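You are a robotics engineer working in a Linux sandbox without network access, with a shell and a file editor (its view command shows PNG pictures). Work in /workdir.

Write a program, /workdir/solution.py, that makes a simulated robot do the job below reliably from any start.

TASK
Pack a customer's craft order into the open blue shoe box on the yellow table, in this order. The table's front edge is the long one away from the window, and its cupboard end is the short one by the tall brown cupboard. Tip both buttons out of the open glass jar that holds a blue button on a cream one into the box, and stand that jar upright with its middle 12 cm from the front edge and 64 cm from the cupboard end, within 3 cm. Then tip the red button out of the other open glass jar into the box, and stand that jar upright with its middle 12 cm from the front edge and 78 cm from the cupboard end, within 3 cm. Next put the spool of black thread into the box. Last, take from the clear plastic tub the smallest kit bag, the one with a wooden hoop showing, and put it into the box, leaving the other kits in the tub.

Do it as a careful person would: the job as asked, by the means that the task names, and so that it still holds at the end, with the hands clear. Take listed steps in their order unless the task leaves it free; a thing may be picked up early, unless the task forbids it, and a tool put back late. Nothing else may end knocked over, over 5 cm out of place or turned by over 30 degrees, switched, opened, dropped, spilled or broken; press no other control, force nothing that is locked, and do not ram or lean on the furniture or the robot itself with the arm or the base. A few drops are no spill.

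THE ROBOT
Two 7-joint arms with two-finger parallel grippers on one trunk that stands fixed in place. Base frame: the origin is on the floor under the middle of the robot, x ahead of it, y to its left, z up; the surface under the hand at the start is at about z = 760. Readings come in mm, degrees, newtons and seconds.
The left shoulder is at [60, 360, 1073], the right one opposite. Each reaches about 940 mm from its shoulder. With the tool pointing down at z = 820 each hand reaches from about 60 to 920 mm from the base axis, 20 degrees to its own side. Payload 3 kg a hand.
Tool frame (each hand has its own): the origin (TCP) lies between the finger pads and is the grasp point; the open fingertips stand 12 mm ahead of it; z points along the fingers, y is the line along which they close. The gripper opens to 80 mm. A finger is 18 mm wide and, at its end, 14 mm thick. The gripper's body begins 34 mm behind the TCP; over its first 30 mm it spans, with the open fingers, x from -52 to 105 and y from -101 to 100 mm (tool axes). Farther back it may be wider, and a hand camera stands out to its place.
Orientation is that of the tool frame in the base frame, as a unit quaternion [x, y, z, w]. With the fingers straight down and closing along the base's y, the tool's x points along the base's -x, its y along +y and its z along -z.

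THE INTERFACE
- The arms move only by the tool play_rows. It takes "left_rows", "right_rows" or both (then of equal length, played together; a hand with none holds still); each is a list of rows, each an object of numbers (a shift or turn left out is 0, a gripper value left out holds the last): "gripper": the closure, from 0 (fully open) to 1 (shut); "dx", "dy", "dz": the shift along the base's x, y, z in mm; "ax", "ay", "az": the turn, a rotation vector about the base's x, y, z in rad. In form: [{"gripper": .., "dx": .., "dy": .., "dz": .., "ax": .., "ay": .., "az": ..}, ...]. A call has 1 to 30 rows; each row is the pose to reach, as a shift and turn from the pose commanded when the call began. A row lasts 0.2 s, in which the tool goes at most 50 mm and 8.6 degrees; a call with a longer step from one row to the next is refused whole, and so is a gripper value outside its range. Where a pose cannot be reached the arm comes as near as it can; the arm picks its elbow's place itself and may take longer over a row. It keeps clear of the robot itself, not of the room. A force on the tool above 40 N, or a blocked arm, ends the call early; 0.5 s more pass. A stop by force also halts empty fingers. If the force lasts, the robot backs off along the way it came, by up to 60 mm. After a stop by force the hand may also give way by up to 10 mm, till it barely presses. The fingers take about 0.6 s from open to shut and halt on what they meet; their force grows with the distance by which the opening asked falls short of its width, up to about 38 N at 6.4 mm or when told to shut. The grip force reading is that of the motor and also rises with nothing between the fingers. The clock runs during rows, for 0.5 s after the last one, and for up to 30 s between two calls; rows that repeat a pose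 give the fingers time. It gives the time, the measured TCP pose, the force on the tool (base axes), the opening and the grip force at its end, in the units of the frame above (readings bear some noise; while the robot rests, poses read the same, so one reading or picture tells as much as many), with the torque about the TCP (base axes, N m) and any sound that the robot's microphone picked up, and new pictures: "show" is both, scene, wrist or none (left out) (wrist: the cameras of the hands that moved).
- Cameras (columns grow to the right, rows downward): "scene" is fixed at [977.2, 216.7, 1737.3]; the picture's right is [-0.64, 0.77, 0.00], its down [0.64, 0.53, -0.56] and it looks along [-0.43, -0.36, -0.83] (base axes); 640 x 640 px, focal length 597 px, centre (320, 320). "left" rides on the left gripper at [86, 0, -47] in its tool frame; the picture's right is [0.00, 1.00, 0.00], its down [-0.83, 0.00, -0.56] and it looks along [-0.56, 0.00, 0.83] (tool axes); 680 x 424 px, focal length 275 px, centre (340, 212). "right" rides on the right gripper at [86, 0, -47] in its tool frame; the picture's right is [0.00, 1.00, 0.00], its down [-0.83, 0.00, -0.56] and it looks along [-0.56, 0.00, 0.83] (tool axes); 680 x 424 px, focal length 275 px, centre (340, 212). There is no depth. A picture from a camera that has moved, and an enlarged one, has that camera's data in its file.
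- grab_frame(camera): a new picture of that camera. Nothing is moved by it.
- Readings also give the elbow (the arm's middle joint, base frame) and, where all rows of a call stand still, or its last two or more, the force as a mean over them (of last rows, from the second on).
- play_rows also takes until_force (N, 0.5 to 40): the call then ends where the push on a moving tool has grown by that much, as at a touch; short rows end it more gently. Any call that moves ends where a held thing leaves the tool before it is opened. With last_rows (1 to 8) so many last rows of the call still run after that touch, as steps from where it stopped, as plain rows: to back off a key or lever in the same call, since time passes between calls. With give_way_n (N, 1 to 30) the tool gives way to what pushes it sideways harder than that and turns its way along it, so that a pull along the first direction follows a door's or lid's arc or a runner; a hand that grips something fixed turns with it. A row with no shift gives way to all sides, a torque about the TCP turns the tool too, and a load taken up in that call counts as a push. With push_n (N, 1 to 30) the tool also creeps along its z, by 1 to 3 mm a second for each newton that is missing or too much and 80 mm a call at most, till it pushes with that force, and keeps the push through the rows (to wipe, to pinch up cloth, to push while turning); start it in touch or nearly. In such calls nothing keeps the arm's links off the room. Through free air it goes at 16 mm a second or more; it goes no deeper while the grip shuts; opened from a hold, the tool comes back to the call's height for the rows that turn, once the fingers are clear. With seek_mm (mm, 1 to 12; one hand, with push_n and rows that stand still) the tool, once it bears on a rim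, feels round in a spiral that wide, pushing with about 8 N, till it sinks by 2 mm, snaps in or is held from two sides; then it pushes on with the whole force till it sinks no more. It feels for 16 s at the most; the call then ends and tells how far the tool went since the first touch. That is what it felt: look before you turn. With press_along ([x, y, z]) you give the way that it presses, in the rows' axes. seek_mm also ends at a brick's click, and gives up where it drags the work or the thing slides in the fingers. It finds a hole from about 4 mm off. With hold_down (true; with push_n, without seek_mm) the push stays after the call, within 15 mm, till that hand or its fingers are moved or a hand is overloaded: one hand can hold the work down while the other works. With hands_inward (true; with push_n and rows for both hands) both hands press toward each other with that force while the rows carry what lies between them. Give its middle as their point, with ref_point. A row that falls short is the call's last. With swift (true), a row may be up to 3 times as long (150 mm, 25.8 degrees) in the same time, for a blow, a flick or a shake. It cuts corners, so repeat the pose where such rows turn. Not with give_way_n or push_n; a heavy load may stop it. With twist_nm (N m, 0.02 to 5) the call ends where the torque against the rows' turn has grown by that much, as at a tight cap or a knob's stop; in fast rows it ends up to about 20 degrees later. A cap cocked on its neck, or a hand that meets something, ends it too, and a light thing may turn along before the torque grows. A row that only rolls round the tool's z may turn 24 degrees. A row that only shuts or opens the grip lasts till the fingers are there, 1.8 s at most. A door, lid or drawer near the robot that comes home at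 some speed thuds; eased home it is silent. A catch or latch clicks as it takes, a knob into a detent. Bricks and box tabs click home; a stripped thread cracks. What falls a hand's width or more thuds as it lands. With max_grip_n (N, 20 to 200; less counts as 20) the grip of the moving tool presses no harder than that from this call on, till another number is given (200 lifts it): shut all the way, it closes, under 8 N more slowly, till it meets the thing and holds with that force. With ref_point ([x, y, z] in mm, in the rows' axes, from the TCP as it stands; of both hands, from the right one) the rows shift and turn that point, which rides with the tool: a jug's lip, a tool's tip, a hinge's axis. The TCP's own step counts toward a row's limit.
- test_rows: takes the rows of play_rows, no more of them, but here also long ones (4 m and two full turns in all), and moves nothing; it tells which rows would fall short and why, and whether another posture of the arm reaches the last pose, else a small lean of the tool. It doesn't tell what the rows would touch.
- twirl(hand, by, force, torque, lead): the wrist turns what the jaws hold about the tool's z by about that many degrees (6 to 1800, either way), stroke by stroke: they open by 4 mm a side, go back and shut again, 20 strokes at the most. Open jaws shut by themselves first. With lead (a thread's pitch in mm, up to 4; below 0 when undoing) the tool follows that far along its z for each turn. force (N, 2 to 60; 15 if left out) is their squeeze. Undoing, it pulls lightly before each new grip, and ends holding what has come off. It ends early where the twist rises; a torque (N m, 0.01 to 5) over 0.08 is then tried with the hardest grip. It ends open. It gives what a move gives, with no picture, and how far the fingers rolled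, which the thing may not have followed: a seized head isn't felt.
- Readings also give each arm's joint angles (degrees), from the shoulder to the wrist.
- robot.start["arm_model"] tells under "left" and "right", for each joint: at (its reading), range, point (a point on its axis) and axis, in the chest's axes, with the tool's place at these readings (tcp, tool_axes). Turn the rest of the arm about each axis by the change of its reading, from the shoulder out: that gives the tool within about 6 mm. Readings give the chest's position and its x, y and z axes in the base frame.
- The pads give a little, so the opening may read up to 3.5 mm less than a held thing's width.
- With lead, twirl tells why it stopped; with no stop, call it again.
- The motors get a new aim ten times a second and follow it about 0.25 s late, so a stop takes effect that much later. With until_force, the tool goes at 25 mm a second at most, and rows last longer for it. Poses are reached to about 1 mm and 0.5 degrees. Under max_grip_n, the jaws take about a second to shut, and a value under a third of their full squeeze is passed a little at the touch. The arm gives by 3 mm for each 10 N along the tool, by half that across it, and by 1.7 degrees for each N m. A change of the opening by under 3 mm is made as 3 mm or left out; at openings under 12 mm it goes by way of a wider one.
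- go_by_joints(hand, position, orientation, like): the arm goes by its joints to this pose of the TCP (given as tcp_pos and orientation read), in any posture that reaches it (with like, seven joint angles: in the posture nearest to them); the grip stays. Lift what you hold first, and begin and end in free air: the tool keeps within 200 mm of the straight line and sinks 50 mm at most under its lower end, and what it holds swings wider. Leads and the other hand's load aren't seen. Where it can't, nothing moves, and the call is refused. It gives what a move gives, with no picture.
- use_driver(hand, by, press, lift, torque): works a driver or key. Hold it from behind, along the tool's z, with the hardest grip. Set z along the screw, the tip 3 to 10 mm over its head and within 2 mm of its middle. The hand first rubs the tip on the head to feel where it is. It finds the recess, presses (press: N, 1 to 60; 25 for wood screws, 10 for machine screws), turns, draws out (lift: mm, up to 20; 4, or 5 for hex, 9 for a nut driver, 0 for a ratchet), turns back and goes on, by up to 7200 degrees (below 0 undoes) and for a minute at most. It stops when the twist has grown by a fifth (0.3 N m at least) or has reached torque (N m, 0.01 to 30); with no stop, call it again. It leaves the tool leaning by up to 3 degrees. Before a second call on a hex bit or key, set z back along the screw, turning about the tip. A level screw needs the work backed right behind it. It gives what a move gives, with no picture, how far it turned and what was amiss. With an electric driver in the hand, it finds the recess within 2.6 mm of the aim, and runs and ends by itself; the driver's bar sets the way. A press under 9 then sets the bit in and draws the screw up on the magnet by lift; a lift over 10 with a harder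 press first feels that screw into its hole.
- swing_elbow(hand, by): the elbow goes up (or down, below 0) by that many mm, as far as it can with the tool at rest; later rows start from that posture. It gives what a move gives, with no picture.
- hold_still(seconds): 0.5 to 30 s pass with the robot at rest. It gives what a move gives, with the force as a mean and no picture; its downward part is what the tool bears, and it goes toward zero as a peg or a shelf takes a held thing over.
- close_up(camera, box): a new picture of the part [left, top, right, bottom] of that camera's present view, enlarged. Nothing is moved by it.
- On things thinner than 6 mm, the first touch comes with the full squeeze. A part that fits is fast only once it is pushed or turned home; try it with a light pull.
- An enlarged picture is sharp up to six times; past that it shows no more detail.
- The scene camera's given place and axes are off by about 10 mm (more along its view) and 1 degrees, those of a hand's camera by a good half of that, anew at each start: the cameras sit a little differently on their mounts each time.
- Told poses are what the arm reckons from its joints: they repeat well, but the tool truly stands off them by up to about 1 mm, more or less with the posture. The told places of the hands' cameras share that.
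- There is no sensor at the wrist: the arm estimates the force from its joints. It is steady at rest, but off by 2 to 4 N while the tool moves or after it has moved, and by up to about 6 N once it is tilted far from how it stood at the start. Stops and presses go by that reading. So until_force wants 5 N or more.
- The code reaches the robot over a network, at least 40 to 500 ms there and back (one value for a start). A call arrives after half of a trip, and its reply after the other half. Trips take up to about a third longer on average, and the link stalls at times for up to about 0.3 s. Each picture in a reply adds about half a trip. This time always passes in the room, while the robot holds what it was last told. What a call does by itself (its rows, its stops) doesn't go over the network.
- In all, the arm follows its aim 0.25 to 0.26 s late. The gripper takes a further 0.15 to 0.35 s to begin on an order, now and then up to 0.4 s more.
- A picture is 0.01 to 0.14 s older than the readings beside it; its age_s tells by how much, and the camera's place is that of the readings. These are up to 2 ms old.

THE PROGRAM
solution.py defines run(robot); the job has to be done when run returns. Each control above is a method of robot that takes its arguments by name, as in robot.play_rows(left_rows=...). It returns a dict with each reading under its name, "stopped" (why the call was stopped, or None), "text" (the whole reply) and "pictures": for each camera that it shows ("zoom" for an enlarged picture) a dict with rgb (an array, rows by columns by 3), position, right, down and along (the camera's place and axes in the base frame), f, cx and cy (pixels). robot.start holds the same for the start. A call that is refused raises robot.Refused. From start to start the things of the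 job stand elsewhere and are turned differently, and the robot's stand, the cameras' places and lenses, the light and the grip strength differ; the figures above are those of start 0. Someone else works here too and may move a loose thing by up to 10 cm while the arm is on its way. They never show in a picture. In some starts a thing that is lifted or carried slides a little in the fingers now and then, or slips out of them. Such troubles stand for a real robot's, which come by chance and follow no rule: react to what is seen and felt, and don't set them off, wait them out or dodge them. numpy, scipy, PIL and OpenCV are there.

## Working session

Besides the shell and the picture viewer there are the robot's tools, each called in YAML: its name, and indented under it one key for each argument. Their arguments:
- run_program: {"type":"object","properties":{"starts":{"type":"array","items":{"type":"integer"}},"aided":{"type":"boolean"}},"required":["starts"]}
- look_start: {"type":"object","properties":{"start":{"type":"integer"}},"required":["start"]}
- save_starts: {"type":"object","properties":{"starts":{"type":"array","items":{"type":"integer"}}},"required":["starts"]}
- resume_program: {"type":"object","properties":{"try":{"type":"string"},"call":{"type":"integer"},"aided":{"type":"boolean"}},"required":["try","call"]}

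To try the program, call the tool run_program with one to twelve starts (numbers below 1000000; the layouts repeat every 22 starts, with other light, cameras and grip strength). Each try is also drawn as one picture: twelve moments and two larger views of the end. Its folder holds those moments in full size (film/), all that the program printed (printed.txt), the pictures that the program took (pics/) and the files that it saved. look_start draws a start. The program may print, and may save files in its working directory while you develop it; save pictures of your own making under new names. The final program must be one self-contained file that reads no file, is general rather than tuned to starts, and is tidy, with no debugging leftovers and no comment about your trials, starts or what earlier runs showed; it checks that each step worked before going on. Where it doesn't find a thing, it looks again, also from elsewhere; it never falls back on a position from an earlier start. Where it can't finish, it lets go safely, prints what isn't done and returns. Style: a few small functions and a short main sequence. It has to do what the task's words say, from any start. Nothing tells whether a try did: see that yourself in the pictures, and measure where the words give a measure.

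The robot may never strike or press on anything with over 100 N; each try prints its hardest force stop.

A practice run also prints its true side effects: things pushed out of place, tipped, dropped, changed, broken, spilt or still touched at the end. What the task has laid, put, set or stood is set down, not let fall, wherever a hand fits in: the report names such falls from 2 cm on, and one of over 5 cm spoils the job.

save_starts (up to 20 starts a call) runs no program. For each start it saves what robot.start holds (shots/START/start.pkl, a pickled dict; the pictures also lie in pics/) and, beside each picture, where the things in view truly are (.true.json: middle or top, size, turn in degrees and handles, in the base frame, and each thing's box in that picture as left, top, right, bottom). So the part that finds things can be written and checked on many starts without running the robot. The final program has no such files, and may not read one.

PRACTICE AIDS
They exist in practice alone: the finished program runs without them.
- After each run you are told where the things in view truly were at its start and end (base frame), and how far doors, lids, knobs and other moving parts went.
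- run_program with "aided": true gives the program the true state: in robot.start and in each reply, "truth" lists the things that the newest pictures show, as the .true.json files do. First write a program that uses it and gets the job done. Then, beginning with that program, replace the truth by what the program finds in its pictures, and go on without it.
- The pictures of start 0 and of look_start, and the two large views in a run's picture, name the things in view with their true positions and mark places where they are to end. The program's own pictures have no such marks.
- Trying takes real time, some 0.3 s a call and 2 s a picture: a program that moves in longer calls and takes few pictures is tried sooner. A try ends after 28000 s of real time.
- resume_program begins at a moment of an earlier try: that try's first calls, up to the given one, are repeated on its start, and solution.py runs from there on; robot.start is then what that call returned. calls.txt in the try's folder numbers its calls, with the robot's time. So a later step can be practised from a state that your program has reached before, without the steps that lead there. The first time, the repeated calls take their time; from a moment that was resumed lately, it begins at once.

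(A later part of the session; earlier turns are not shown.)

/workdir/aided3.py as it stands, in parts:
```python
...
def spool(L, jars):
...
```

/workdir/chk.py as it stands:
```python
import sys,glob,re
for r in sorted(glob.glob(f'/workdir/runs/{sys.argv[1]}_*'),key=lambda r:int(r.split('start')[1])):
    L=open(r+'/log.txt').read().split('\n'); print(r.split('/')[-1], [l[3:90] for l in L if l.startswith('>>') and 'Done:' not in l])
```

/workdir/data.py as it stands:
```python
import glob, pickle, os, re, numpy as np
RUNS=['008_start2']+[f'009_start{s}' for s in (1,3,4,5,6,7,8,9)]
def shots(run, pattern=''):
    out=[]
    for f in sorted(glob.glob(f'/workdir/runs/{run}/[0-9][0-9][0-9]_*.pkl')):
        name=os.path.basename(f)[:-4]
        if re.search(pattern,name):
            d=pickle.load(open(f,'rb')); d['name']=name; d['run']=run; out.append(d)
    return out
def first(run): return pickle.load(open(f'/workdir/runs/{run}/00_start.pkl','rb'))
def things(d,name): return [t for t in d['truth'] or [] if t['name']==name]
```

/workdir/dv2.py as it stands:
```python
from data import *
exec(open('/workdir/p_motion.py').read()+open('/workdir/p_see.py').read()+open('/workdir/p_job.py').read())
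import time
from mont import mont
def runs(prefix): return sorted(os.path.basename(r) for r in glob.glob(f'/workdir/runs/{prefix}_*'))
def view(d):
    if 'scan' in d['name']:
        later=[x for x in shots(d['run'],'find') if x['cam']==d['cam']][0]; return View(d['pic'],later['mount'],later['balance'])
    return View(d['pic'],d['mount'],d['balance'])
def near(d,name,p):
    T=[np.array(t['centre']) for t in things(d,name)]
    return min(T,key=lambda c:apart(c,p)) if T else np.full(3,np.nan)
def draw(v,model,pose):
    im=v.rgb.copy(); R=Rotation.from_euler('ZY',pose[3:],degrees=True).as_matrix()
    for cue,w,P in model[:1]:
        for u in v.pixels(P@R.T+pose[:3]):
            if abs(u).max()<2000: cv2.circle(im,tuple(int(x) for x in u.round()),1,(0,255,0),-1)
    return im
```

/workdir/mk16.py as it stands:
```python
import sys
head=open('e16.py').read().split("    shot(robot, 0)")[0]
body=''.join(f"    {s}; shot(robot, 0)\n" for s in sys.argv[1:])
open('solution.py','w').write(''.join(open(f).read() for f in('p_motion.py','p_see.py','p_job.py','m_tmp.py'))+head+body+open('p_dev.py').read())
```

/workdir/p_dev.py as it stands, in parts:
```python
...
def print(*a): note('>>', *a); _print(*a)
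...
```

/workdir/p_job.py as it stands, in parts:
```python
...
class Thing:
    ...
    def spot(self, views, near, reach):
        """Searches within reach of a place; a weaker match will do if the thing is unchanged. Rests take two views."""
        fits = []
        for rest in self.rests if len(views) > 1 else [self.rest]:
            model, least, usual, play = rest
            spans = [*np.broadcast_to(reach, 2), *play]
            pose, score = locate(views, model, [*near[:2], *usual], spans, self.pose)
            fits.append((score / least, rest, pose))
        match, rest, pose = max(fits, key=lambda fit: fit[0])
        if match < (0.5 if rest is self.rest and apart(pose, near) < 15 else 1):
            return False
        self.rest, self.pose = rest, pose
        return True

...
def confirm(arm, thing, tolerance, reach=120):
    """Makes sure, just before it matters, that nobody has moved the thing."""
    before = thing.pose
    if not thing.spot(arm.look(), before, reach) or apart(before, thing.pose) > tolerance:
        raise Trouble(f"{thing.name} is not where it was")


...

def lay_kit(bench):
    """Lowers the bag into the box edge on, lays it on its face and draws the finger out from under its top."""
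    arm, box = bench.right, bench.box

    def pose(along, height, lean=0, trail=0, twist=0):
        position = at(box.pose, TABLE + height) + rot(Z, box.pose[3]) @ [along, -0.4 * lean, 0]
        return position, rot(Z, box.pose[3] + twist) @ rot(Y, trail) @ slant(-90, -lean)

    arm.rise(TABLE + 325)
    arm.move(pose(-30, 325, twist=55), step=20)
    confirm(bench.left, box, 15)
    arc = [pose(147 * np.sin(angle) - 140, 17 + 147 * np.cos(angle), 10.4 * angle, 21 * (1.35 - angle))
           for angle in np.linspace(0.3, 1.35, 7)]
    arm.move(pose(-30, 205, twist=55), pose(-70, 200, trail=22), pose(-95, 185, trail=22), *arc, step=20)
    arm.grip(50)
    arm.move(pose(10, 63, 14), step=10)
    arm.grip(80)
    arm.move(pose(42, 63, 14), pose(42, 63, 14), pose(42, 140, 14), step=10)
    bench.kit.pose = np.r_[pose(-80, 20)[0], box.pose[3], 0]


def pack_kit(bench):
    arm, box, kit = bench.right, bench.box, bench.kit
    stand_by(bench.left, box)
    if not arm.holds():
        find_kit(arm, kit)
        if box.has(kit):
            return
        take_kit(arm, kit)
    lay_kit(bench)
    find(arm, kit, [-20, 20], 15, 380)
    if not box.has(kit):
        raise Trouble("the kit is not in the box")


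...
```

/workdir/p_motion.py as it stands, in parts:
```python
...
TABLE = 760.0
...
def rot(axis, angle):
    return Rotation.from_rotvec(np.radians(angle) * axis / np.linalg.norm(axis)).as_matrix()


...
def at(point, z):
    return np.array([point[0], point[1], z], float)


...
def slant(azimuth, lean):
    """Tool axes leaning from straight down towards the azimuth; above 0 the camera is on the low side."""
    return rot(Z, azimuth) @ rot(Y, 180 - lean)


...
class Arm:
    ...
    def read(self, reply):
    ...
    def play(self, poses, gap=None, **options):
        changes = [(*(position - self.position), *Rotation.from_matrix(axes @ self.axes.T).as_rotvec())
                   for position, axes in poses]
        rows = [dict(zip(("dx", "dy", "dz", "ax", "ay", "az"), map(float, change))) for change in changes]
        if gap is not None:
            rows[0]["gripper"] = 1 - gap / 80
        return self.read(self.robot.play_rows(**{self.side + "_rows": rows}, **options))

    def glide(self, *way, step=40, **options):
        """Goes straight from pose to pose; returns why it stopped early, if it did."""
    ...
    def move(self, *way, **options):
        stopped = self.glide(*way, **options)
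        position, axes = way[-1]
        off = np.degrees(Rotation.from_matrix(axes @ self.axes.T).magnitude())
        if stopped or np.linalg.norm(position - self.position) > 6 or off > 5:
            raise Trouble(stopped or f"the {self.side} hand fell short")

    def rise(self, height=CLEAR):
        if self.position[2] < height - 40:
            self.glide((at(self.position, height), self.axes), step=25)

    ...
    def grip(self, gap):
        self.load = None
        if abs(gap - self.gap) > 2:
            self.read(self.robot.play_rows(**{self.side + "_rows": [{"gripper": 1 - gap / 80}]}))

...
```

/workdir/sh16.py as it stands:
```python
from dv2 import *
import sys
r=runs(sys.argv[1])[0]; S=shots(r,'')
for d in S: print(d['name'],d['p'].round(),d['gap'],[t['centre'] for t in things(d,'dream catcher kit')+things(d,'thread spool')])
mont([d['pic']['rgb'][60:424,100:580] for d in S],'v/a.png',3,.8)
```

```bash
cd /workdir && python mk16.py "arm.grip(24)" "arm.move(pose(-3,45,14,0,25), step=10)" "arm.glide(pose(-3,16,14,0,25), step=5, until_force=6)" "p=arm.position; arm.play([(p+heading(B[3]+25)*d, arm.axes) for d in (4,12,20,20,20)], 64, push_n=5)" "arm.move((arm.position+40*Z, arm.axes), step=10)" "arm.rise()" && tail -70 solution.py | head -20
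```

```text
        withdraw(arm)
MODEL = {'left': {'at': [-0.1, -15.45, 4.58, 120.51, 1.26, 74.87, 3.98], 'range': [[-164.0, 164.0], [-99.0, 99.0], [-164.0, 164.0], [6.0, 174.0], [-164.0, 164.0], [-33.0, 179.0], [-209.0, 119.0]], 'point': [[60.0, 360.0, 0.0], [60.0, 360.0, 0.0], [-24.2, 359.9, 304.6], [55.1, 353.4, 326.5], [446.2, 324.4, 306.1], [446.2, 324.4, 306.1], [534.1, 318.3, 199.2]], 'axis': [[0.0, 0.0, -1.0], [-0.0018, 1.0, 0.0], [0.2665, 0.0005, -0.9638], [0.0751, 0.9969, 0.0213], [-0.9632, 0.067, 0.2604], [0.0694, 0.9976, 0.0], [-0.0005, 0.0001, 1.0]], 'slides': [False, False, False, False, False, False, False], 'tcp': [534.1, 318.2, 99.2], 'tool_axes': [[-1.0, 0.0, -0.0005], [0.0, 1.0, -0.0001], [0.0005, -0.0001, -1.0]]}, 'right': {'at': [15.38, -11.22, 6.97, 105.62, 1.31, 85.57, 22.14], 'range': [[-164.0, 164.0], [-99.0, 99.0], [-164.0, 164.0], [6.0, 174.0], [-164.0, 164.0], [-33.0, 179.0], [-209.0, 119.0]], 'point': [[60.0, -360.0, 0.0], [60.0, -360.0, 0.0], [0.7, -376.3, 310.0], [75.5, -345.3, 325.9], [435.4, -197.0, 378.1], [435.4, -197.0, 378.1], [516.9, -164.0, 271.0]], 'axis': [[0.0, 0.0, 1.0], [-0.2652, 0.9642, 0.0], [-0.1875, -0.0516, 0.9809], [-0.3781, 0.9255, -0.0236], [0.9236, 0.3753, -0.0781], [-0.3765, 0.9264, -0.0008], [-0.0005, -0.0011, -1.0]], 'slides': [False, False, False, False, False, False, False], 'tcp': [516.8, -164.1, 171.0], 'tool_axes': [[-1.0, 0.0004, 0.0005], [0.0004, 1.0, -0.0011], [-0.0005, -0.0011, -1.0]]}}
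def shot(robot, tag):
    robot.grab_frame(camera='right')
def run(robot):
    S = pickle.load(open('/workdir/runs/037_start107/00_start.pkl', 'rb')) if False else None
    robot.start.setdefault('arm_model', MODEL); robot.start.setdefault('chest position', [0, 0, 1073])
    arm = Arm(robot, 'right'); left = Arm(robot, 'left'); B = np.array([528, -131, 876, 89.7, 0])
    def pose(along, height, lean=0, trail=0, twist=0):
        position = at(B, TABLE + height) + rot(Z, B[3]) @ [along, -0.4 * lean, 0]
        return position, rot(Z, B[3] + twist) @ rot(Y, trail) @ slant(-90, -lean)
    arm.grip(24); shot(robot, 0)
    arm.move(pose(-3,45,14,0,25), step=10); shot(robot, 0)
    arm.glide(pose(-3,16,14,0,25), step=5, until_force=6); shot(robot, 0)
    p=arm.position; arm.play([(p+heading(B[3]+25)*d, arm.axes) for d in (4,12,20,20,20)], 64, push_n=5); shot(robot, 0)
    arm.move((arm.position+40*Z, arm.axes), step=10); shot(robot, 0)
    arm.rise(); shot(robot, 0)

# ---- dev hooks
import pickle, sys
```

resume_program:
  try: "037_start107"
  call: 122
  aided: true

```text
start 107: the program ran to its end; ended at 242 s after 12 calls; force stops 0; side effects: none; picture: runs/044_start107/film.png
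truly, at the start (base frame, mm): tall jam jar middle [650.0, 170.0, 804.0], turned -90.0 degrees; shoe box middle [530.0, -130.0, 818.0], turned -90.0 degrees; coat button middle [650.0, 170.0, 771.0], turned -90.0 degrees; yellow table top [550.0, 370.0, 760.0], turned -90.0 degrees; tall jam jar middle [690.0, 300.0, 804.0], turned -90.0 degrees; coat button middle [690.0, 300.0, 766.0], turned -90.0 degrees; thread spool middle [787.0, -8.0, 781.0], turned -101.0 degrees; stock shoe box top [530.0, -130.0, 764.0], turned -90.0 degrees; dream catcher kit middle [759.0, -364.0, 860.0], turned -90.0 degrees
truly, at the end (base frame, mm): tall jam jar middle [504.0, 147.0, 804.0], turned -91.0 degrees; shoe box middle [530.0, -130.0, 818.0], turned -90.0 degrees; coat button middle [607.0, -103.0, 766.0], turned -28.0 degrees; coat button middle [558.0, -181.0, 766.0], turned -23.0 degrees; yellow table top [550.0, 370.0, 760.0], turned -90.0 degrees; tall jam jar middle [507.0, 282.0, 804.0], turned -90.0 degrees; coat button middle [571.0, -140.0, 766.0], turned -56.0 degrees; thread spool middle [553.0, -76.0, 785.0], turned -76.0 degrees; stock shoe box top [530.0, -130.0, 764.0], turned -90.0 degrees; dream catcher kit middle [534.0, -183.0, 775.0]; navy fabric pack middle [763.0, -118.0, 773.0], turned -85.0 degrees; colouring kit middle [813.0, -333.0, 891.0], turned -91.0 degrees; scratch art kit middle [783.0, -368.0, 867.0], turned -91.0 degrees; clear plastic tub middle [783.0, -367.0, 809.0], turned -90.0 degrees; lolly stick kit middle [829.0, -370.0, 871.0], turned -89.0 degrees; red fabric pack middle [875.0, -185.0, 766.0], turned -72.0 degrees
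```

```bash
cd /workdir && python sh16.py 044 && cut -c1-170 runs/044_start107/log.txt
```

```text
002_run-shot [ 533. -128.  809.] 23.6 [[531.0, -184.0, 787.0], [553.0, -76.0, 785.0]]
004_run-shot [ 534. -134.  805.] 23.6 [[531.0, -190.0, 786.0], [553.0, -76.0, 785.0]]
006_run-shot [ 534. -134.  782.] 23.7 [[532.0, -190.0, 779.0], [553.0, -76.0, 785.0]]
008_run-shot [ 524. -116.  778.] 63.7 [[534.0, -184.0, 776.0], [553.0, -76.0, 785.0]]
010_run-shot [ 524. -117.  816.] 63.7 [[534.0, -183.0, 775.0], [553.0, -76.0, 785.0]]
012_run-shot [ 524. -117.  985.] 63.7 [[534.0, -183.0, 775.0], [553.0, -76.0, 785.0]]
#1 run-run play r t=233.5 p=[533,-128,809] Fz=-0.6 gap=23.6/0.2 q=[3,29,21,121,-6,44,29] 
#2 run-shot look right jar[504,147,804] box[530,-130,818] button[607,-103,766] button[556,-177,766]t180 jar[507,282,804] button[558,-142,766] spool[553,-76,785] kit[531,-
#3 run-run play r t=234.9 p=[534,-134,805] Fz=0.3 gap=23.6/0.1 q=[2,30,22,120,-15,46,11] 
#4 run-shot look right kit[531,-190,786]
#5 run-run play r t=237.0 p=[534,-134,782] Fz=1.8 gap=23.7/0.3 q=[3,33,21,120,-17,43,12] stopped in row 6 (right hand): the force on the tool changed by as much as was as
#6 run-shot look right button[556,-181,766]t180 button[569,-140,766] kit[532,-190,779]
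#7 run-run play r t=238.6 p=[524,-116,778] Fz=4.1 gap=63.7/0.0 q=[5,33,21,120,-17,43,14] 
#8 run-shot look right button[558,-181,766]t180 button[571,-140,766] kit[534,-184,776]
#9 run-run play r t=240.3 p=[524,-117,816] Fz=-0.4 gap=63.7/0.0 q=[4,28,23,121,-14,47,12] 
#10 run-shot look right kit[534,-183,775]
#11 run-rise play r t=242.3 p=[524,-117,985] Fz=-0.5 gap=63.7/0.1 q=[1,10,27,118,-4,66,5] 
#12 run-shot look right
```

View /workdir/v/a.png

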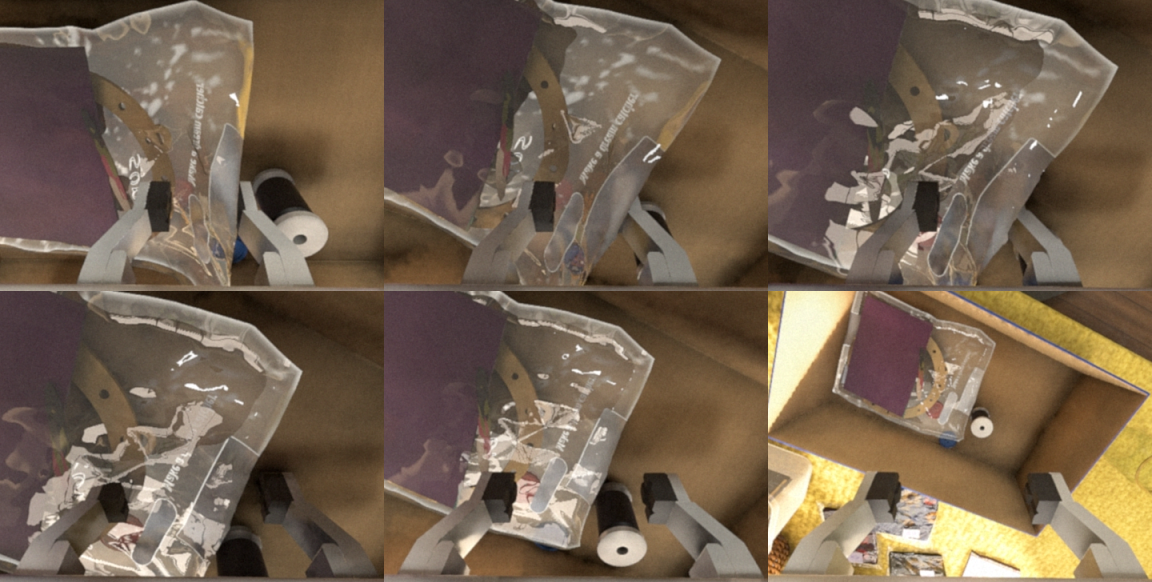

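```bash
cd /workdir && cp p_job.py p_job_037.py && cp p_motion.py p_motion_037.py && cp p_see.py p_see_037.py && python - <<'EOF'
s=open('p_job.py').read()
old=s[s.index('def lay_kit(bench):'):s.index('def pack_kit(bench):')]
new='''def slip_off(arm, pose):
    """Holds the bag down with one finger while the other draws out from under its top, which may cling to the pad."""
    position, axes = pose
    arm.grip(24)
    arm.move((position + 25 * Z, axes), step=10)
    arm.glide((position - 5 * Z, axes), step=5, until_force=6)
    arm.play([(arm.position + shift * axes[:, 1], axes) for shift in (4, 12, 20, 20, 20)], 64, push_n=5)
    arm.move((arm.position + 40 * Z, axes), step=10)


def lay_kit(bench):
    """Lowers the bag into the box edge on, lays it on its face and lets go with the fingers turned from the spool."""
    arm, box = bench.right, bench.box
    frame = rot(Z, box.pose[3])

    def pose(along, height, lean=0, trail=0, twist=0):
        position = at(box.pose, TABLE + height) + frame @ [along, -0.4 * lean, 0]
        return position, frame @ rot(Z, twist) @ rot(Y, trail) @ slant(-90, -lean)

    arm.rise(TABLE + 325)
    arm.move(pose(-30, 325, twist=55), step=20)
    confirm(bench.left, box, 15)
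    arc = [pose(147 * np.sin(angle) - 140, 17 + 147 * np.cos(angle), 10.4 * angle, 21 * (1.35 - angle))
           for angle in np.linspace(0.3, 1.35, 7)]
    arm.move(pose(-30, 205, twist=55), pose(-70, 200, trail=22), pose(-95, 185, trail=22), *arc, step=20)
    arm.grip(24)
    bench.kit.pose = np.r_[pose(-80, 20)[0], box.pose[3], 0]
    slip_off(arm, *pose(-3, 20, 14, twist=np.copysign(25, (box.pose - bench.spool.pose)[:3] @ frame[:, 1])))


'''
new=new.replace('''def slip_off(arm, pose):''','''def slip_off(arm, position, axes):''').replace('''    position, axes = pose
    arm.grip(24)
    arm.move((position + 25''','''    arm.move((position + 25''')
s=s.replace(old,new)
s=s.replace('''"""Searches within reach of a place; a weaker match will do if the thing is unchanged. Rests take two views."""''','''"""Searches within reach of a place. Telling rests apart takes two views; a change takes a strong match."""''')
open('p_job.py','w').write(s)
EOF
awk 'length>120{print FILENAME": "FNR": "length}' p_motion.py p_see.py p_job.py
cat p_motion.py p_see.py p_job.py p_dev.py > solution.py
python -c "
exec(open('solution.py').read())
print((rot(Z,90)@slant(-90,-14)).round(2))"
```

```text
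[[-0.97  0.   -0.24]
 [ 0.    1.    0.  ]
 [ 0.24  0.   -0.97]]
```

run_program:
  starts: [107,113,114,115,116,117,118,119,120,121,122,123]
  aided: true

```text
start 107: the program ran to its end; ended at 251 s after 134 calls; force stops 0; side effects: kit dream catcher was dropped, not set down; dream catcher kit was let fall 16 cm into its place; picture: runs/045_start107/film.png
truly, at the start (base frame, mm): tall jam jar middle [650.0, 170.0, 804.0], turned -90.0 degrees; shoe box middle [530.0, -130.0, 818.0], turned -90.0 degrees; coat button middle [650.0, 170.0, 771.0], turned -90.0 degrees; yellow table top [550.0, 370.0, 760.0], turned -90.0 degrees; tall jam jar middle [690.0, 300.0, 804.0], turned -90.0 degrees; coat button middle [690.0, 300.0, 766.0], turned -90.0 degrees; thread spool middle [787.0, -8.0, 781.0], turned -101.0 degrees; stock shoe box top [530.0, -130.0, 764.0], turned -90.0 degrees; dream catcher kit middle [759.0, -364.0, 860.0], turned -90.0 degrees
truly, at the end (base frame, mm): tall jam jar middle [504.0, 147.0, 804.0], turned -90.0 degrees; shoe box middle [530.0, -130.0, 818.0], turned -90.0 degrees; coat button middle [608.0, -226.0, 778.0], turned -138.0 degrees; coat button middle [608.0, -171.0, 766.0], turned -77.0 degrees; yellow table top [550.0, 370.0, 760.0], turned -90.0 degrees; tall jam jar middle [507.0, 285.0, 804.0], turned -90.0 degrees; coat button middle [597.0, 3.0, 766.0], turned 59.0 degrees; thread spool middle [563.0, -41.0, 785.0], turned -124.0 degrees; stock shoe box top [530.0, -130.0, 764.0], turned -90.0 degrees; dream catcher kit middle [519.0, -129.0, 782.0]; scratch art kit middle [783.0, -368.0, 867.0], turned -91.0 degrees; colouring kit middle [813.0, -333.0, 891.0], turned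 -91.0 degrees
Done: finding the things
Done: emptying and standing the first jar
Done: emptying and standing the second jar
Done: packing the spool
Done: packing the kit

start 113: the program ran to its end; ended at 302 s after 145 calls; force stops 0; side effects: none; picture: runs/045_start113/film.png
truly, at the start (base frame, mm): tall jam jar middle [650.0, 120.0, 804.0], turned -90.0 degrees; shoe box middle [548.0, -211.0, 818.0], turned 90.0 degrees; coat button middle [650.0, 120.0, 771.0], turned -90.0 degrees; coat button middle [650.0, 120.0, 766.0], turned -90.0 degrees; yellow table top [550.0, 320.0, 760.0], turned -90.0 degrees; tall jam jar middle [690.0, 250.0, 804.0], turned -90.0 degrees; coat button middle [690.0, 250.0, 766.0], turned -90.0 degrees; thread spool middle [712.0, 50.0, 781.0], turned 129.0 degrees; stock shoe box top [548.0, -211.0, 764.0], turned 90.0 degrees; dream catcher kit middle [759.0, -414.0, 860.0], turned -90.0 degrees; colouring kit middle [813.0, -384.0, 891.0], turned -91.0 degrees; scratch art kit middle [784.0, -418.0, 867.0], turned -91.0 degrees; weighing bowl middle [735.0, 430.0, 783.0], turned -90.0 degrees; handwritten price card middle [959.0, -452.0, 1021.0], turned -90.0 degrees
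truly, at the end (base frame, mm): tall jam jar middle [506.0, 96.0, 804.0], turned -91.0 degrees; shoe box middle [548.0, -211.0, 818.0], turned 90.0 degrees; coat button middle [597.0, -250.0, 766.0], turned 2.0 degrees; coat button middle [548.0, -293.0, 766.0], turned 3.0 degrees; yellow table top [550.0, 320.0, 760.0], turned -90.0 degrees; tall jam jar middle [506.0, 236.0, 804.0], turned -90.0 degrees; coat button middle [565.0, -196.0, 766.0], turned 136.0 degrees; thread spool middle [578.0, -135.0, 785.0], turned 138.0 degrees; stock shoe box top [548.0, -211.0, 764.0], turned 90.0 degrees; dream catcher kit middle [546.0, -249.0, 775.0]; colouring kit middle [813.0, -383.0, 891.0], turned -91.0 degrees; scratch art kit middle [784.0, -418.0, 867.0], turned -91.0 degrees
truly, parts that move: kitchen scale tare button slides from 0 (shut) to 2 (open) mm: -0 at the start, -0 to -0 on the way, -0 at the end; button tin lid turns from 0 (shut) to 110 (open) degrees: -0 at the start, -0 to -0 on the way, -0 at the end
Done: finding the things
Done: emptying and standing the first jar
Done: emptying and standing the second jar
Mishap: the spool is not where it was
Done: packing the spool
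Done: packing the kit

start 114: the program ran to its end; ended at 275 s after 133 calls; force stops 0; side effects: coat button on the floor; coat button was dropped, not set down; coat button was dropped, not set down; picture: runs/045_start114/film.png
truly, at the start (base frame, mm): tall jam jar middle [650.0, 220.0, 804.0], turned -90.0 degrees; shoe box middle [525.0, -42.0, 818.0], turned 92.0 degrees; coat button middle [650.0, 220.0, 771.0], turned -90.0 degrees; yellow table top [550.0, 420.0, 760.0], turned -90.0 degrees; tall jam jar middle [690.0, 350.0, 804.0], turned -90.0 degrees; coat button middle [690.0, 350.0, 766.0], turned -90.0 degrees; thread spool middle [696.0, 72.0, 781.0], turned -128.0 degrees; stock shoe box top [525.0, -42.0, 764.0], turned 92.0 degrees; dream catcher kit middle [759.0, -314.0, 860.0], turned -90.0 degrees
truly, at the end (base frame, mm): tall jam jar middle [506.0, 199.0, 804.0], turned -90.0 degrees; shoe box middle [525.0, -42.0, 818.0], turned 92.0 degrees; coat button middle [392.0, 76.0, 2.0], turned 96.0 degrees; coat button middle [606.0, -114.0, 766.0], turned 33.0 degrees; yellow table top [550.0, 420.0, 760.0], turned -90.0 degrees; tall jam jar middle [508.0, 342.0, 804.0], turned -90.0 degrees; coat button middle [568.0, 15.0, 766.0], turned 28.0 degrees; thread spool middle [551.0, 47.0, 785.0], turned 43.0 degrees; stock shoe box top [525.0, -42.0, 764.0], turned 92.0 degrees; dream catcher kit middle [516.0, -53.0, 775.0]; scratch art kit middle [784.0, -318.0, 867.0], turned -91.0 degrees; colouring kit middle [813.0, -283.0, 891.0], turned -91.0 degrees
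truly, parts that move: left stock cupboard door turns from 0 (shut) to 92 (open) degrees: 0 at the start, 0 to 0 on the way, 0 at the end
Done: finding the things
Done: emptying and standing the first jar
Done: emptying and standing the second jar
Done: packing the spool
Done: packing the kit

start 115: the program ran to its end; ended at 296 s after 149 calls; force stops 0; side effects: kit dream catcher was dropped, not set down; dream catcher kit was let fall 25 cm into its place; picture: runs/045_start115/film.png
truly, at the start (base frame, mm): tall jam jar middle [650.0, 120.0, 804.0], turned -90.0 degrees; shoe box middle [512.0, -284.0, 818.0], turned 91.0 degrees; coat button middle [650.0, 120.0, 771.0], turned -90.0 degrees; coat button middle [650.0, 120.0, 766.0], turned -90.0 degrees; yellow table top [550.0, 320.0, 760.0], turned -90.0 degrees; tall jam jar middle [690.0, 250.0, 804.0], turned -90.0 degrees; coat button middle [690.0, 250.0, 766.0], turned -90.0 degrees; thread spool middle [728.0, -45.0, 781.0], turned -46.0 degrees; stock shoe box top [512.0, -284.0, 764.0], turned 91.0 degrees; dream catcher kit middle [759.0, -414.0, 860.0], turned -90.0 degrees
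truly, at the end (base frame, mm): tall jam jar middle [507.0, 95.0, 804.0], turned -90.0 degrees; shoe box middle [512.0, -284.0, 818.0], turned 91.0 degrees; coat button middle [567.0, -312.0, 766.0], turned -47.0 degrees; coat button middle [545.0, -388.0, 766.0], turned -123.0 degrees; yellow table top [550.0, 320.0, 760.0], turned -90.0 degrees; tall jam jar middle [507.0, 237.0, 804.0], turned -90.0 degrees; coat button middle [582.0, -175.0, 766.0], turned -168.0 degrees; thread spool middle [540.0, -196.0, 785.0], turned -97.0 degrees; stock shoe box top [512.0, -284.0, 764.0], turned 91.0 degrees; dream catcher kit middle [499.0, -310.0, 790.0]; colouring kit middle [813.0, -383.0, 891.0], turned -91.0 degrees; scratch art kit middle [783.0, -418.0, 867.0], turned -91.0 degrees
Done: finding the things
Done: emptying and standing the first jar
Done: emptying and standing the second jar
Done: packing the spool
Done: packing the kit

start 116: the program ran to its end; ended at 270 s after 134 calls; force stops 0; side effects: kit dream catcher was dropped, not set down; dream catcher kit was let fall 9 cm into its place; picture: runs/045_start116/film.png
truly, at the start (base frame, mm): tall jam jar middle [650.0, 120.0, 804.0], turned -90.0 degrees; shoe box middle [513.0, -143.0, 818.0], turned 69.0 degrees; coat button middle [650.0, 120.0, 771.0], turned -90.0 degrees; coat button middle [650.0, 120.0, 766.0], turned -90.0 degrees; yellow table top [550.0, 320.0, 760.0], turned -90.0 degrees; tall jam jar middle [690.0, 250.0, 804.0], turned -90.0 degrees; coat button middle [690.0, 250.0, 766.0], turned -90.0 degrees; thread spool middle [754.0, 86.0, 781.0], turned -135.0 degrees; stock shoe box top [513.0, -143.0, 764.0], turned 69.0 degrees;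 dream catcher kit middle [759.0, -414.0, 860.0], turned -90.0 degrees; colouring kit middle [813.0, -384.0, 891.0], turned -91.0 degrees; scratch art kit middle [783.0, -418.0, 867.0], turned -91.0 degrees; lolly stick kit middle [829.0, -420.0, 871.0], turned -89.0 degrees; handwritten price card middle [959.0, -453.0, 1021.0], turned -90.0 degrees; navy fabric pack middle [763.0, -168.0, 773.0], turned -85.0 degrees; clear plastic tub middle [783.0, -417.0, 809.0], turned -90.0 degrees
truly, at the end (base frame, mm): tall jam jar middle [507.0, 91.0, 804.0], turned -90.0 degrees; shoe box middle [511.0, -142.0, 818.0], turned 69.0 degrees; coat button middle [584.0, -172.0, 766.0], turned 138.0 degrees; coat button middle [490.0, -186.0, 766.0], turned -37.0 degrees; yellow table top [550.0, 320.0, 760.0], turned -90.0 degrees; tall jam jar middle [506.0, 237.0, 804.0], turned -90.0 degrees; coat button middle [626.0, -38.0, 778.0], turned -100.0 degrees; thread spool middle [570.0, -73.0, 785.0], turned -159.0 degrees; stock shoe box top [511.0, -142.0, 764.0], turned 69.0 degrees; dream catcher kit middle [526.0, -142.0, 786.0]; colouring kit middle [813.0, -383.0, 891.0], turned -91.0 degrees; scratch art kit middle [783.0, -418.0, 867.0], turned -91.0 degrees
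truly, parts that move: kitchen scale tare button slides from 0 (shut) to 2 (open) mm: -0 at the start, -0 to -0 on the way, -0 at the end; button tin lid turns from 0 (shut) to 110 (open) degrees: -0 at the start, -0 to -0 on the way, -0 at the end
Done: finding the things
Done: emptying and standing the first jar
Done: emptying and standing the second jar
Done: packing the spool
Done: packing the kit

start 117: the program ran to its end; ended at 264 s after 133 calls; force stops 0; side effects: none; picture: runs/045_start117/film.png
truly, at the start (base frame, mm): tall jam jar middle [600.0, 220.0, 804.0], turned -90.0 degrees; shoe box middle [490.0, -38.0, 818.0], turned 92.0 degrees; coat button middle [600.0, 220.0, 771.0], turned -90.0 degrees; yellow table top [500.0, 420.0, 760.0], turned -90.0 degrees; tall jam jar middle [640.0, 350.0, 804.0], turned -90.0 degrees; coat button middle [640.0, 350.0, 766.0], turned -90.0 degrees; thread spool middle [687.0, 171.0, 781.0], turned 102.0 degrees; stock shoe box top [490.0, -38.0, 764.0], turned 92.0 degrees; dream catcher kit middle [709.0, -314.0, 860.0], turned -90.0 degrees
truly, at the end (base frame, mm): tall jam jar middle [456.0, 196.0, 804.0], turned -90.0 degrees; shoe box middle [490.0, -38.0, 818.0], turned 92.0 degrees; coat button middle [538.0, 7.0, 766.0], turned -151.0 degrees; coat button middle [566.0, -56.0, 766.0], turned -169.0 degrees; yellow table top [500.0, 420.0, 760.0], turned -90.0 degrees; tall jam jar middle [455.0, 339.0, 804.0], turned -90.0 degrees; coat button middle [538.0, -27.0, 766.0], turned 2.0 degrees; thread spool middle [510.0, 49.0, 785.0], turned 90.0 degrees; stock shoe box top [490.0, -38.0, 764.0], turned 92.0 degrees; dream catcher kit middle [480.0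, -62.0, 775.0]; scratch art kit middle [734.0, -318.0, 867.0], turned -91.0 degrees; colouring kit middle [763.0, -283.0, 891.0], turned -91.0 degrees; lolly stick kit middle [780.0, -320.0, 871.0], turned -89.0 degrees
truly, parts that move: left stock cupboard door turns from 0 (shut) to 92 (open) degrees: 0 at the start, 0 to 0 on the way, 0 at the end; button tin lid turns from 0 (shut) to 110 (open) degrees: -0 at the start, -0 to -0 on the way, -0 at the end
Done: finding the things
Done: emptying and standing the first jar
Done: emptying and standing the second jar
Done: packing the spool
Done: packing the kit

start 118: the program ran to its end; ended at 283 s after 141 calls; force stops 0; side effects: none; picture: runs/045_start118/film.png
truly, at the start (base frame, mm): tall jam jar middle [650.0, 170.0, 804.0], turned -90.0 degrees; shoe box middle [530.0, -130.0, 818.0], turned -90.0 degrees; coat button middle [650.0, 170.0, 771.0], turned -90.0 degrees; yellow table top [550.0, 370.0, 760.0], turned -90.0 degrees; tall jam jar middle [690.0, 300.0, 804.0], turned -90.0 degrees; coat button middle [690.0, 300.0, 766.0], turned -90.0 degrees; thread spool middle [730.0, 149.0, 781.0], turned -137.0 degrees; stock shoe box top [530.0, -130.0, 764.0], turned -90.0 degrees; dream catcher kit middle [759.0, -364.0, 860.0], turned -90.0 degrees
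truly, at the end (base frame, mm): tall jam jar middle [505.0, 148.0, 804.0], turned -90.0 degrees; shoe box middle [530.0, -130.0, 818.0], turned -90.0 degrees; coat button middle [580.0, -154.0, 766.0], turned 149.0 degrees; coat button middle [618.0, -212.0, 778.0], turned 86.0 degrees; yellow table top [550.0, 370.0, 760.0], turned -90.0 degrees; tall jam jar middle [506.0, 287.0, 804.0], turned -90.0 degrees; coat button middle [570.0, -180.0, 766.0], turned -126.0 degrees; thread spool middle [559.0, -63.0, 785.0], turned -118.0 degrees; stock shoe box top [530.0, -130.0, 764.0], turned -90.0 degrees; dream catcher kit middle [539.0, -183.0, 775.0]; scratch art kit middle [783.0, -368.0, 867.0], turned -91.0 degrees; colouring kit middle [813.0, -333.0, 891.0], turned -91.0 degrees
truly, parts that move: button tin lid turns from 0 (shut) to 110 (open) degrees: -0 at the start, -0 to -0 on the way, -0 at the end
Done: finding the things
Done: emptying and standing the first jar
Done: emptying and standing the second jar
Done: packing the spool
Done: packing the kit

start 119: the program ran to its end; ended at 277 s after 133 calls; force stops 0; side effects: none; picture: runs/045_start119/film.png
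truly, at the start (base frame, mm): tall jam jar middle [700.0, 220.0, 804.0], turned -90.0 degrees; shoe box middle [581.0, -54.0, 818.0], turned 89.0 degrees; coat button middle [700.0, 220.0, 771.0], turned -90.0 degrees; coat button middle [700.0, 220.0, 766.0], turned -90.0 degrees; yellow table top [600.0, 420.0, 760.0], turned -90.0 degrees; tall jam jar middle [740.0, 350.0, 804.0], turned -90.0 degrees; coat button middle [740.0, 350.0, 766.0], turned -90.0 degrees; thread spool middle [802.0, 193.0, 781.0], turned -12.0 degrees; stock shoe box top [581.0, -54.0, 764.0], turned 89.0 degrees; dream catcher kit middle [809.0, -314.0, 860.0], turned -90.0 degrees
truly, at the end (base frame, mm): tall jam jar middle [555.0, 197.0, 804.0], turned -90.0 degrees; shoe box middle [581.0, -54.0, 818.0], turned 89.0 degrees; coat button middle [661.0, -124.0, 778.0], turned 124.0 degrees; coat button middle [667.0, -106.0, 778.0], turned -81.0 degrees; yellow table top [600.0, 420.0, 760.0], turned -90.0 degrees; tall jam jar middle [554.0, 338.0, 804.0], turned -90.0 degrees; coat button middle [492.0, -73.0, 778.0], turned 95.0 degrees; thread spool middle [612.0, 17.0, 785.0], turned 0.0 degrees; stock shoe box top [581.0, -54.0, 764.0], turned 89.0 degrees; dream catcher kit middle [574.0, -106.0, 774.0]
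truly, parts that move: button tin lid turns from 0 (shut) to 110 (open) degrees: -0 at the start, -0 to -0 on the way, -0 at the end
Done: finding the things
Done: emptying and standing the first jar
Done: emptying and standing the second jar
Done: packing the spool
Done: packing the kit

start 120: the program ran to its end; ended at 305 s after 150 calls; force stops 0; side effects: kit dream catcher was dropped, not set down; dream catcher kit was let fall 61 cm into its place; picture: runs/045_start120/film.png
truly, at the start (base frame, mm): tall jam jar middle [650.0, 120.0, 804.0], turned -90.0 degrees; shoe box middle [535.0, -229.0, 818.0], turned -84.0 degrees; coat button middle [650.0, 120.0, 771.0], turned -90.0 degrees; yellow table top [550.0, 320.0, 760.0], turned -90.0 degrees; tall jam jar middle [690.0, 250.0, 804.0], turned -90.0 degrees; coat button middle [690.0, 250.0, 766.0], turned -90.0 degrees; thread spool middle [761.0, 43.0, 781.0], turned -96.0 degrees; stock shoe box top [535.0, -229.0, 764.0], turned -84.0 degrees; dream catcher kit middle [759.0, -414.0, 860.0], turned -90.0 degrees
truly, at the end (base frame, mm): tall jam jar middle [505.0, 97.0, 804.0], turned -90.0 degrees; shoe box middle [535.0, -229.0, 818.0], turned -84.0 degrees; coat button middle [511.0, -211.0, 766.0], turned -88.0 degrees; coat button middle [574.0, -256.0, 766.0], turned 5.0 degrees; yellow table top [550.0, 320.0, 760.0], turned -90.0 degrees; tall jam jar middle [506.0, 236.0, 804.0], turned -90.0 degrees; coat button middle [514.0, -258.0, 766.0], turned 12.0 degrees; thread spool middle [553.0, -145.0, 785.0], turned -71.0 degrees; stock shoe box top [535.0, -229.0, 764.0], turned -84.0 degrees; dream catcher kit middle [537.0, -281.0, 777.0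]; colouring kit middle [813.0, -383.0, 891.0], turned -91.0 degrees; scratch art kit middle [783.0, -418.0, 867.0], turned -91.0 degrees
truly, parts that move: button tin lid turns from 0 (shut) to 110 (open) degrees: -0 at the start, -0 to -0 on the way, -0 at the end
Done: finding the things
Done: emptying and standing the first jar
Done: emptying and standing the second jar
Done: packing the spool
Done: packing the kit

start 121: the program ran to its end; ended at 334 s after 200 calls; force stops 0; side effects: kit dream catcher was dropped, not set down; dream catcher kit was let fall 17 cm into its place; picture: runs/045_start121/film.png
truly, at the start (base frame, mm): tall jam jar middle [650.0, 220.0, 804.0], turned -90.0 degrees; shoe box middle [510.0, -88.0, 818.0], turned -113.0 degrees; coat button middle [650.0, 220.0, 771.0], turned -90.0 degrees; yellow table top [550.0, 420.0, 760.0], turned -90.0 degrees; tall jam jar middle [690.0, 350.0, 804.0], turned -90.0 degrees; coat button middle [690.0, 350.0, 766.0], turned -90.0 degrees; thread spool middle [758.0, 154.0, 781.0], turned -95.0 degrees; stock shoe box top [510.0, -88.0, 764.0], turned -113.0 degrees; dream catcher kit middle [759.0, -314.0, 860.0], turned -90.0 degrees
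truly, at the end (base frame, mm): tall jam jar middle [506.0, 197.0, 804.0], turned -90.0 degrees; shoe box middle [510.0, -88.0, 818.0], turned -113.0 degrees; coat button middle [545.0, -138.0, 766.0], turned 100.0 degrees; coat button middle [545.0, -91.0, 766.0], turned -52.0 degrees; yellow table top [550.0, 420.0, 760.0], turned -90.0 degrees; tall jam jar middle [507.0, 337.0, 804.0], turned -90.0 degrees; coat button middle [491.0, -114.0, 766.0], turned -111.0 degrees; thread spool middle [572.0, -17.0, 785.0], turned -116.0 degrees; stock shoe box top [510.0, -88.0, 764.0], turned -113.0 degrees; dream catcher kit middle [402.0, -177.0, 879.0]; scratch art kit middle [783.0, -318.0, 867.0], turned -91.0 degrees; colouring kit middle [813.0, -283.0, 891.0], turned -91.0 degrees
truly, parts that move: left stock cupboard door turns from 0 (shut) to 92 (open) degrees: 0 at the start, 0 to 0 on the way, 0 at the end; button tin lid turns from 0 (shut) to 110 (open) degrees: -0 at the start, -0 to -0 on the way, -0 at the end
Done: finding the things
Done: emptying and standing the first jar
Done: emptying and standing the second jar
Done: packing the spool
Mishap: the kit is not in the box
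Mishap: the kit with the hoop is not to be seen
Mishap: the kit with the hoop is not to be seen
Mishap: the kit with the hoop is not to be seen
Mishap: the kit with the hoop is not to be seen
Not done: packing the kit

start 122: the program ran to its end; ended at 517 s after 256 calls; force stops 0; side effects: spool was dropped, not set down; thread spool was let fall 5 cm into its place; picture: runs/045_start122/film.png
truly, at the start (base frame, mm): tall jam jar middle [650.0, 120.0, 804.0], turned -90.0 degrees; shoe box middle [530.0, -158.0, 818.0], turned 92.0 degrees; coat button middle [650.0, 120.0, 771.0], turned -90.0 degrees; yellow table top [550.0, 320.0, 760.0], turned -90.0 degrees; tall jam jar middle [690.0, 250.0, 804.0], turned -90.0 degrees; coat button middle [690.0, 250.0, 766.0], turned -90.0 degrees; thread spool middle [717.0, 49.0, 781.0], turned 163.0 degrees; stock shoe box top [530.0, -158.0, 764.0], turned 92.0 degrees; dream catcher kit middle [759.0, -414.0, 860.0], turned -90.0 degrees; colouring kit middle [813.0, -384.0, 891.0], turned -91.0 degrees; navy fabric pack middle [763.0, -168.0, 773.0], turned -85.0 degrees
truly, at the end (base frame, mm): tall jam jar middle [506.0, 98.0, 804.0], turned -90.0 degrees; shoe box middle [530.0, -158.0, 818.0], turned 92.0 degrees; coat button middle [577.0, -185.0, 766.0], turned -57.0 degrees; coat button middle [615.0, -204.0, 778.0], turned 116.0 degrees; yellow table top [550.0, 320.0, 760.0], turned -90.0 degrees; tall jam jar middle [505.0, 239.0, 804.0], turned -90.0 degrees; coat button middle [606.0, -181.0, 766.0], turned 135.0 degrees; thread spool middle [537.0, -63.0, 778.0], turned -6.0 degrees; stock shoe box top [530.0, -158.0, 764.0], turned 92.0 degrees; dream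 catcher kit middle [488.0, -186.0, 824.0]; colouring kit middle [813.0, -383.0, 891.0], turned -91.0 degrees; scratch art kit middle [783.0, -418.0, 867.0], turned -91.0 degrees
truly, parts that move: button tin lid turns from 0 (shut) to 110 (open) degrees: -0 at the start, -0 to -0 on the way, -0 at the end
Done: finding the things
Done: emptying and standing the first jar
Done: emptying and standing the second jar
Done: packing the spool
Mishap: the kit with the hoop is not to be seen
Mishap: the kit with the hoop is not to be seen
Mishap: the kit with the hoop is not to be seen
Mishap: the kit with the hoop is not to be seen
Mishap: the kit with the hoop is not to be seen
Not done: packing the kit

start 123: the program ran to its end; ended at 386 s after 237 calls; force stops 0; side effects: spool was dropped, not set down; kit dream catcher was dropped, not set down; thread spool was let fall 20 cm into its place; dream catcher kit was let fall 19 cm into its place; picture: runs/045_start123/film.png
truly, at the start (base frame, mm): tall jam jar middle [650.0, 170.0, 804.0], turned -90.0 degrees; shoe box middle [530.0, -130.0, 818.0], turned -90.0 degrees; coat button middle [650.0, 170.0, 771.0], turned -90.0 degrees; yellow table top [550.0, 370.0, 760.0], turned -90.0 degrees; tall jam jar middle [690.0, 300.0, 804.0], turned -90.0 degrees; coat button middle [690.0, 300.0, 766.0], turned -90.0 degrees; thread spool middle [773.0, 79.0, 781.0], turned -102.0 degrees; stock shoe box top [530.0, -130.0, 764.0], turned -90.0 degrees; dream catcher kit middle [759.0, -364.0, 860.0], turned -90.0 degrees; colouring kit middle [813.0, -334.0, 891.0], turned -91.0 degrees; scratch art kit middle [783.0, -368.0, 867.0], turned -91.0 degrees
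truly, at the end (base frame, mm): tall jam jar middle [505.0, 148.0, 804.0], turned -90.0 degrees; shoe box middle [530.0, -130.0, 818.0], turned -90.0 degrees; coat button middle [620.0, -87.0, 778.0], turned -91.0 degrees; coat button middle [576.0, -186.0, 766.0], turned -146.0 degrees; yellow table top [550.0, 370.0, 760.0], turned -90.0 degrees; tall jam jar middle [504.0, 290.0, 804.0], turned -90.0 degrees; coat button middle [559.0, -156.0, 766.0], turned -10.0 degrees; thread spool middle [466.0, -35.0, 778.0], turned -3.0 degrees; stock shoe box top [530.0, -130.0, 764.0], turned -90.0 degrees; dream catcher kit middle [522.0, -184.0, 775.0]; scratch art kit middle [783.0, -368.0, 867.0], turned -91.0 degrees; colouring kit middle [813.0, -333.0, 891.0], turned -91.0 degrees
truly, parts that move: button tin lid turns from 0 (shut) to 110 (open) degrees: -0 at the start, -0 to -0 on the way, -0 at the end
Done: finding the things
Done: emptying and standing the first jar
Done: emptying and standing the second jar
Mishap: the spool is not to be seen
Mishap: the spool is not to be seen
Mishap: the spool is not to be seen
Mishap: the spool is not to be seen
Done: packing the spool
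Done: packing the kit
```

```bash
cd /workdir && python chk.py 045; for s in 107 115 120; do echo == $s; grep -A12 "lay_kit-slip_off" runs/045_start$s/log.txt | cut -c1-210 | head -14; done; cat dv2.py
```

```text
045_start107 []
045_start113 ['Mishap: the spool is not where it was']
045_start114 []
045_start115 []
045_start116 []
045_start117 []
045_start118 []
045_start119 []
045_start120 []
045_start121 ['Mishap: the kit is not in the box', 'Mishap: the kit with the hoop is not to be seen', 'Mishap: the kit with the hoop is not to be seen', 'Mishap: the kit with the hoop is not to be seen', 'Mishap: the kit with the hoop is not to be seen', 'Not done: packing the kit']
045_start122 ['Mishap: the kit with the hoop is not to be seen', 'Mishap: the kit with the hoop is not to be seen', 'Mishap: the kit with the hoop is not to be seen', 'Mishap: the kit with the hoop is not to be seen', 'Mishap: the kit with the hoop is not to be seen', 'Not done: packing the kit']
045_start123 ['Mishap: the spool is not to be seen', 'Mishap: the spool is not to be seen', 'Mishap: the spool is not to be seen', 'Mishap: the spool is not to be seen']
== 107
#124 lay_kit-slip_off play r t=236.4 p=[533,-135,804] Fz=0.1 gap=24.0/0.1 q=[10,28,14,121,-9,45,7] 
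#125 lay_kit-slip_off play r t=238.4 p=[533,-134,782] Fz=1.6 gap=23.9/0.0 q=[11,31,13,120,-10,42,8] stopped in row 6 (right hand): the force on the tool changed by as much as was asked; the commanded 
#126 lay_kit-slip_off play r t=239.9 p=[524,-117,782] Fz=3.4 gap=62.1/0.0 q=[13,31,13,120,-10,43,10] 
#127 lay_kit-slip_off play r t=241.5 p=[524,-116,820] Fz=-2.6 gap=63.0/0.1 q=[12,26,15,121,-8,46,8] 
#128 find-rise play r t=243.5 p=[524,-116,985] Fz=0.1 gap=63.9/0.0 q=[10,9,18,117,-2,67,4] 
#129 pack_kit-find go_b r t=244.9 p=[496,-200,1074] Fz=0.0 gap=63.9/0.0 q=[4,-5,11,122,12,79,31] 
#130 pack_kit-find look right button[608,-171,766] spool[564,-41,785] kit[519,-129,782]
#131 pack_kit-find go_b r t=246.5 p=[496,-222,1075] Fz=-1.6 gap=63.9/0.0 q=[5,-4,11,120,0,82,-2] 
#132 pack_kit-find look right spool[563,-41,785]
    SPOT the kit with the hoop [526,-183,841,19,102] s=0.20 err=[9,-26]
    SPOT the kit with the hoop [524,-153,776,53,-5] s=0.34 err=[7,4]
    SPOT the kit with the hoop [530,-170,785,0,0] s=0.96 err=[13,-13]
>> Done: packing the kit
#133 run-withdraw go_b l t=249.6 p=[480,330,1179] Fz=1.3 gap=80.0/0.0 q=[0,-25,3,128,1,77,2] 
== 115
#139 lay_kit-slip_off play r t=279.8 p=[520,-285,805] Fz=1.6 gap=23.6/0.1 q=[-13,22,22,133,-19,41,-1] 
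#140 lay_kit-slip_off play r t=282.0 p=[520,-285,782] Fz=2.1 gap=23.6/0.2 q=[-12,26,20,132,-21,38,0] stopped in row 7 (right hand): the force on the tool changed by as much as was asked; the commanded 
#141 lay_kit-slip_off play r t=283.7 p=[511,-268,781] Fz=5.0 gap=62.7/0.1 q=[-10,25,21,133,-21,37,2] 
#142 lay_kit-slip_off play r t=285.4 p=[510,-267,820] Fz=0.9 gap=63.1/0.0 q=[-12,20,23,134,-17,41,-1] 
#143 find-rise play r t=287.6 p=[510,-268,985] Fz=0.2 gap=63.5/0.1 q=[-14,-1,27,131,-2,63,-12] 
#144 pack_kit-find go_b r t=289.1 p=[485,-351,1074] Fz=1.6 gap=63.8/0.1 q=[-12,-10,10,127,7,81,15] 
#145 pack_kit-find look right button[563,-312,766] button[545,-388,766] spool[540,-196,785] kit[497,-308,799]
#146 pack_kit-find go_b r t=291.1 p=[485,-374,1074] Fz=2.0 gap=63.8/0.0 q=[-9,-10,10,127,-4,80,-19] 
#147 pack_kit-find look right button[567,-312,766] kit[499,-310,790]
    SPOT the kit with the hoop [448,-326,836,9,104] s=0.22 err=[-49,-18]
    SPOT the kit with the hoop [485,-331,775,4,22] s=0.30 err=[-14,-21]
    SPOT the kit with the hoop [481,-340,785,0,0] s=0.93 err=[-18,-30]
>> Done: packing the kit
#148 run-withdraw go_b l t=294.2 p=[479,331,1180] Fz=0.7 gap=80.2/0.0 q=[-6,-25,8,128,4,77,0] 
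== 120
#124 lay_kit-slip_off play r t=265.5 p=[543,-232,805] Fz=0.5 gap=23.8/0.1 q=[1,25,13,126,-14,43,-5] 
#125 lay_kit-slip_off play r t=267.5 p=[543,-232,784] Fz=2.6 gap=23.8/0.0 q=[2,28,12,126,-15,40,-3] stopped in row 6 (right hand): the force on the tool changed by as much as was asked; the commanded 
#126 lay_kit-slip_off play r t=269.2 p=[532,-216,783] Fz=4.2 gap=61.9/0.1 q=[3,27,13,127,-15,39,-1] 
#127 lay_kit-slip_off play r t=270.9 p=[532,-216,822] Fz=-0.2 gap=63.2/0.0 q=[2,22,14,128,-12,44,-3] 
#128 find-rise play r t=273.1 p=[531,-215,985] Fz=0.4 gap=63.2/0.1 q=[1,4,17,124,-4,65,-10] 
#129 pack_kit-find go_b r t=274.8 p=[515,-298,1074] Fz=0.0 gap=63.2/0.0 q=[-5,-5,9,121,8,80,21] 
#130 pack_kit-find look right button[511,-215,766] button[575,-255,766] button[519,-258,766] spool[553,-145,785] kit[489,-316,1051]
#131 pack_kit-find go_b r t=276.9 p=[514,-321,1074] Fz=-0.2 gap=63.2/0.0 q=[-3,-4,9,121,-3,81,-13] 
#132 pack_kit-find look right kit[508,-350,1050]
    SPOT the kit with the hoop [589,-229,837,-3,77] s=0.12 err=[59,40]
    SPOT the kit with the hoop [487,-234,781,171,-8] s=0.15 err=[-43,35]
    SPOT the kit with the hoop [450,-390,785,0,0] s=0.58 err=[-58,-40]
#133 pack_kit-find go_b r t=280.4 p=[487,-251,1258] Fz=-1.0 gap=63.2/0.1 q=[-5,-13,10,105,17,100,50] 
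#134 pack_kit-find look right kit[458,-257,1234]
from data import *
exec(open('/workdir/p_motion.py').read()+open('/workdir/p_see.py').read()+open('/workdir/p_job.py').read())
import time
from mont import mont
def runs(prefix): return sorted(os.path.basename(r) for r in glob.glob(f'/workdir/runs/{prefix}_*'))
def view(d):
    if 'scan' in d['name']:
        later=[x for x in shots(d['run'],'find') if x['cam']==d['cam']][0]; return View(d['pic'],later['mount'],later['balance'])
    return View(d['pic'],d['mount'],d['balance'])
def near(d,name,p):
    T=[np.array(t['centre']) for t in things(d,name)]
    return min(T,key=lambda c:apart(c,p)) if T else np.full(3,np.nan)
def draw(v,model,pose):
    im=v.rgb.copy(); R=Rotation.from_euler('ZY',pose[3:],degrees=True).as_matrix()
    for cue,w,P in model[:1]:
        for u in v.pixels(P@R.T+pose[:3]):
            if abs(u).max()<2000: cv2.circle(im,tuple(int(x) for x in u.round()),1,(0,255,0),-1)
    return im
```

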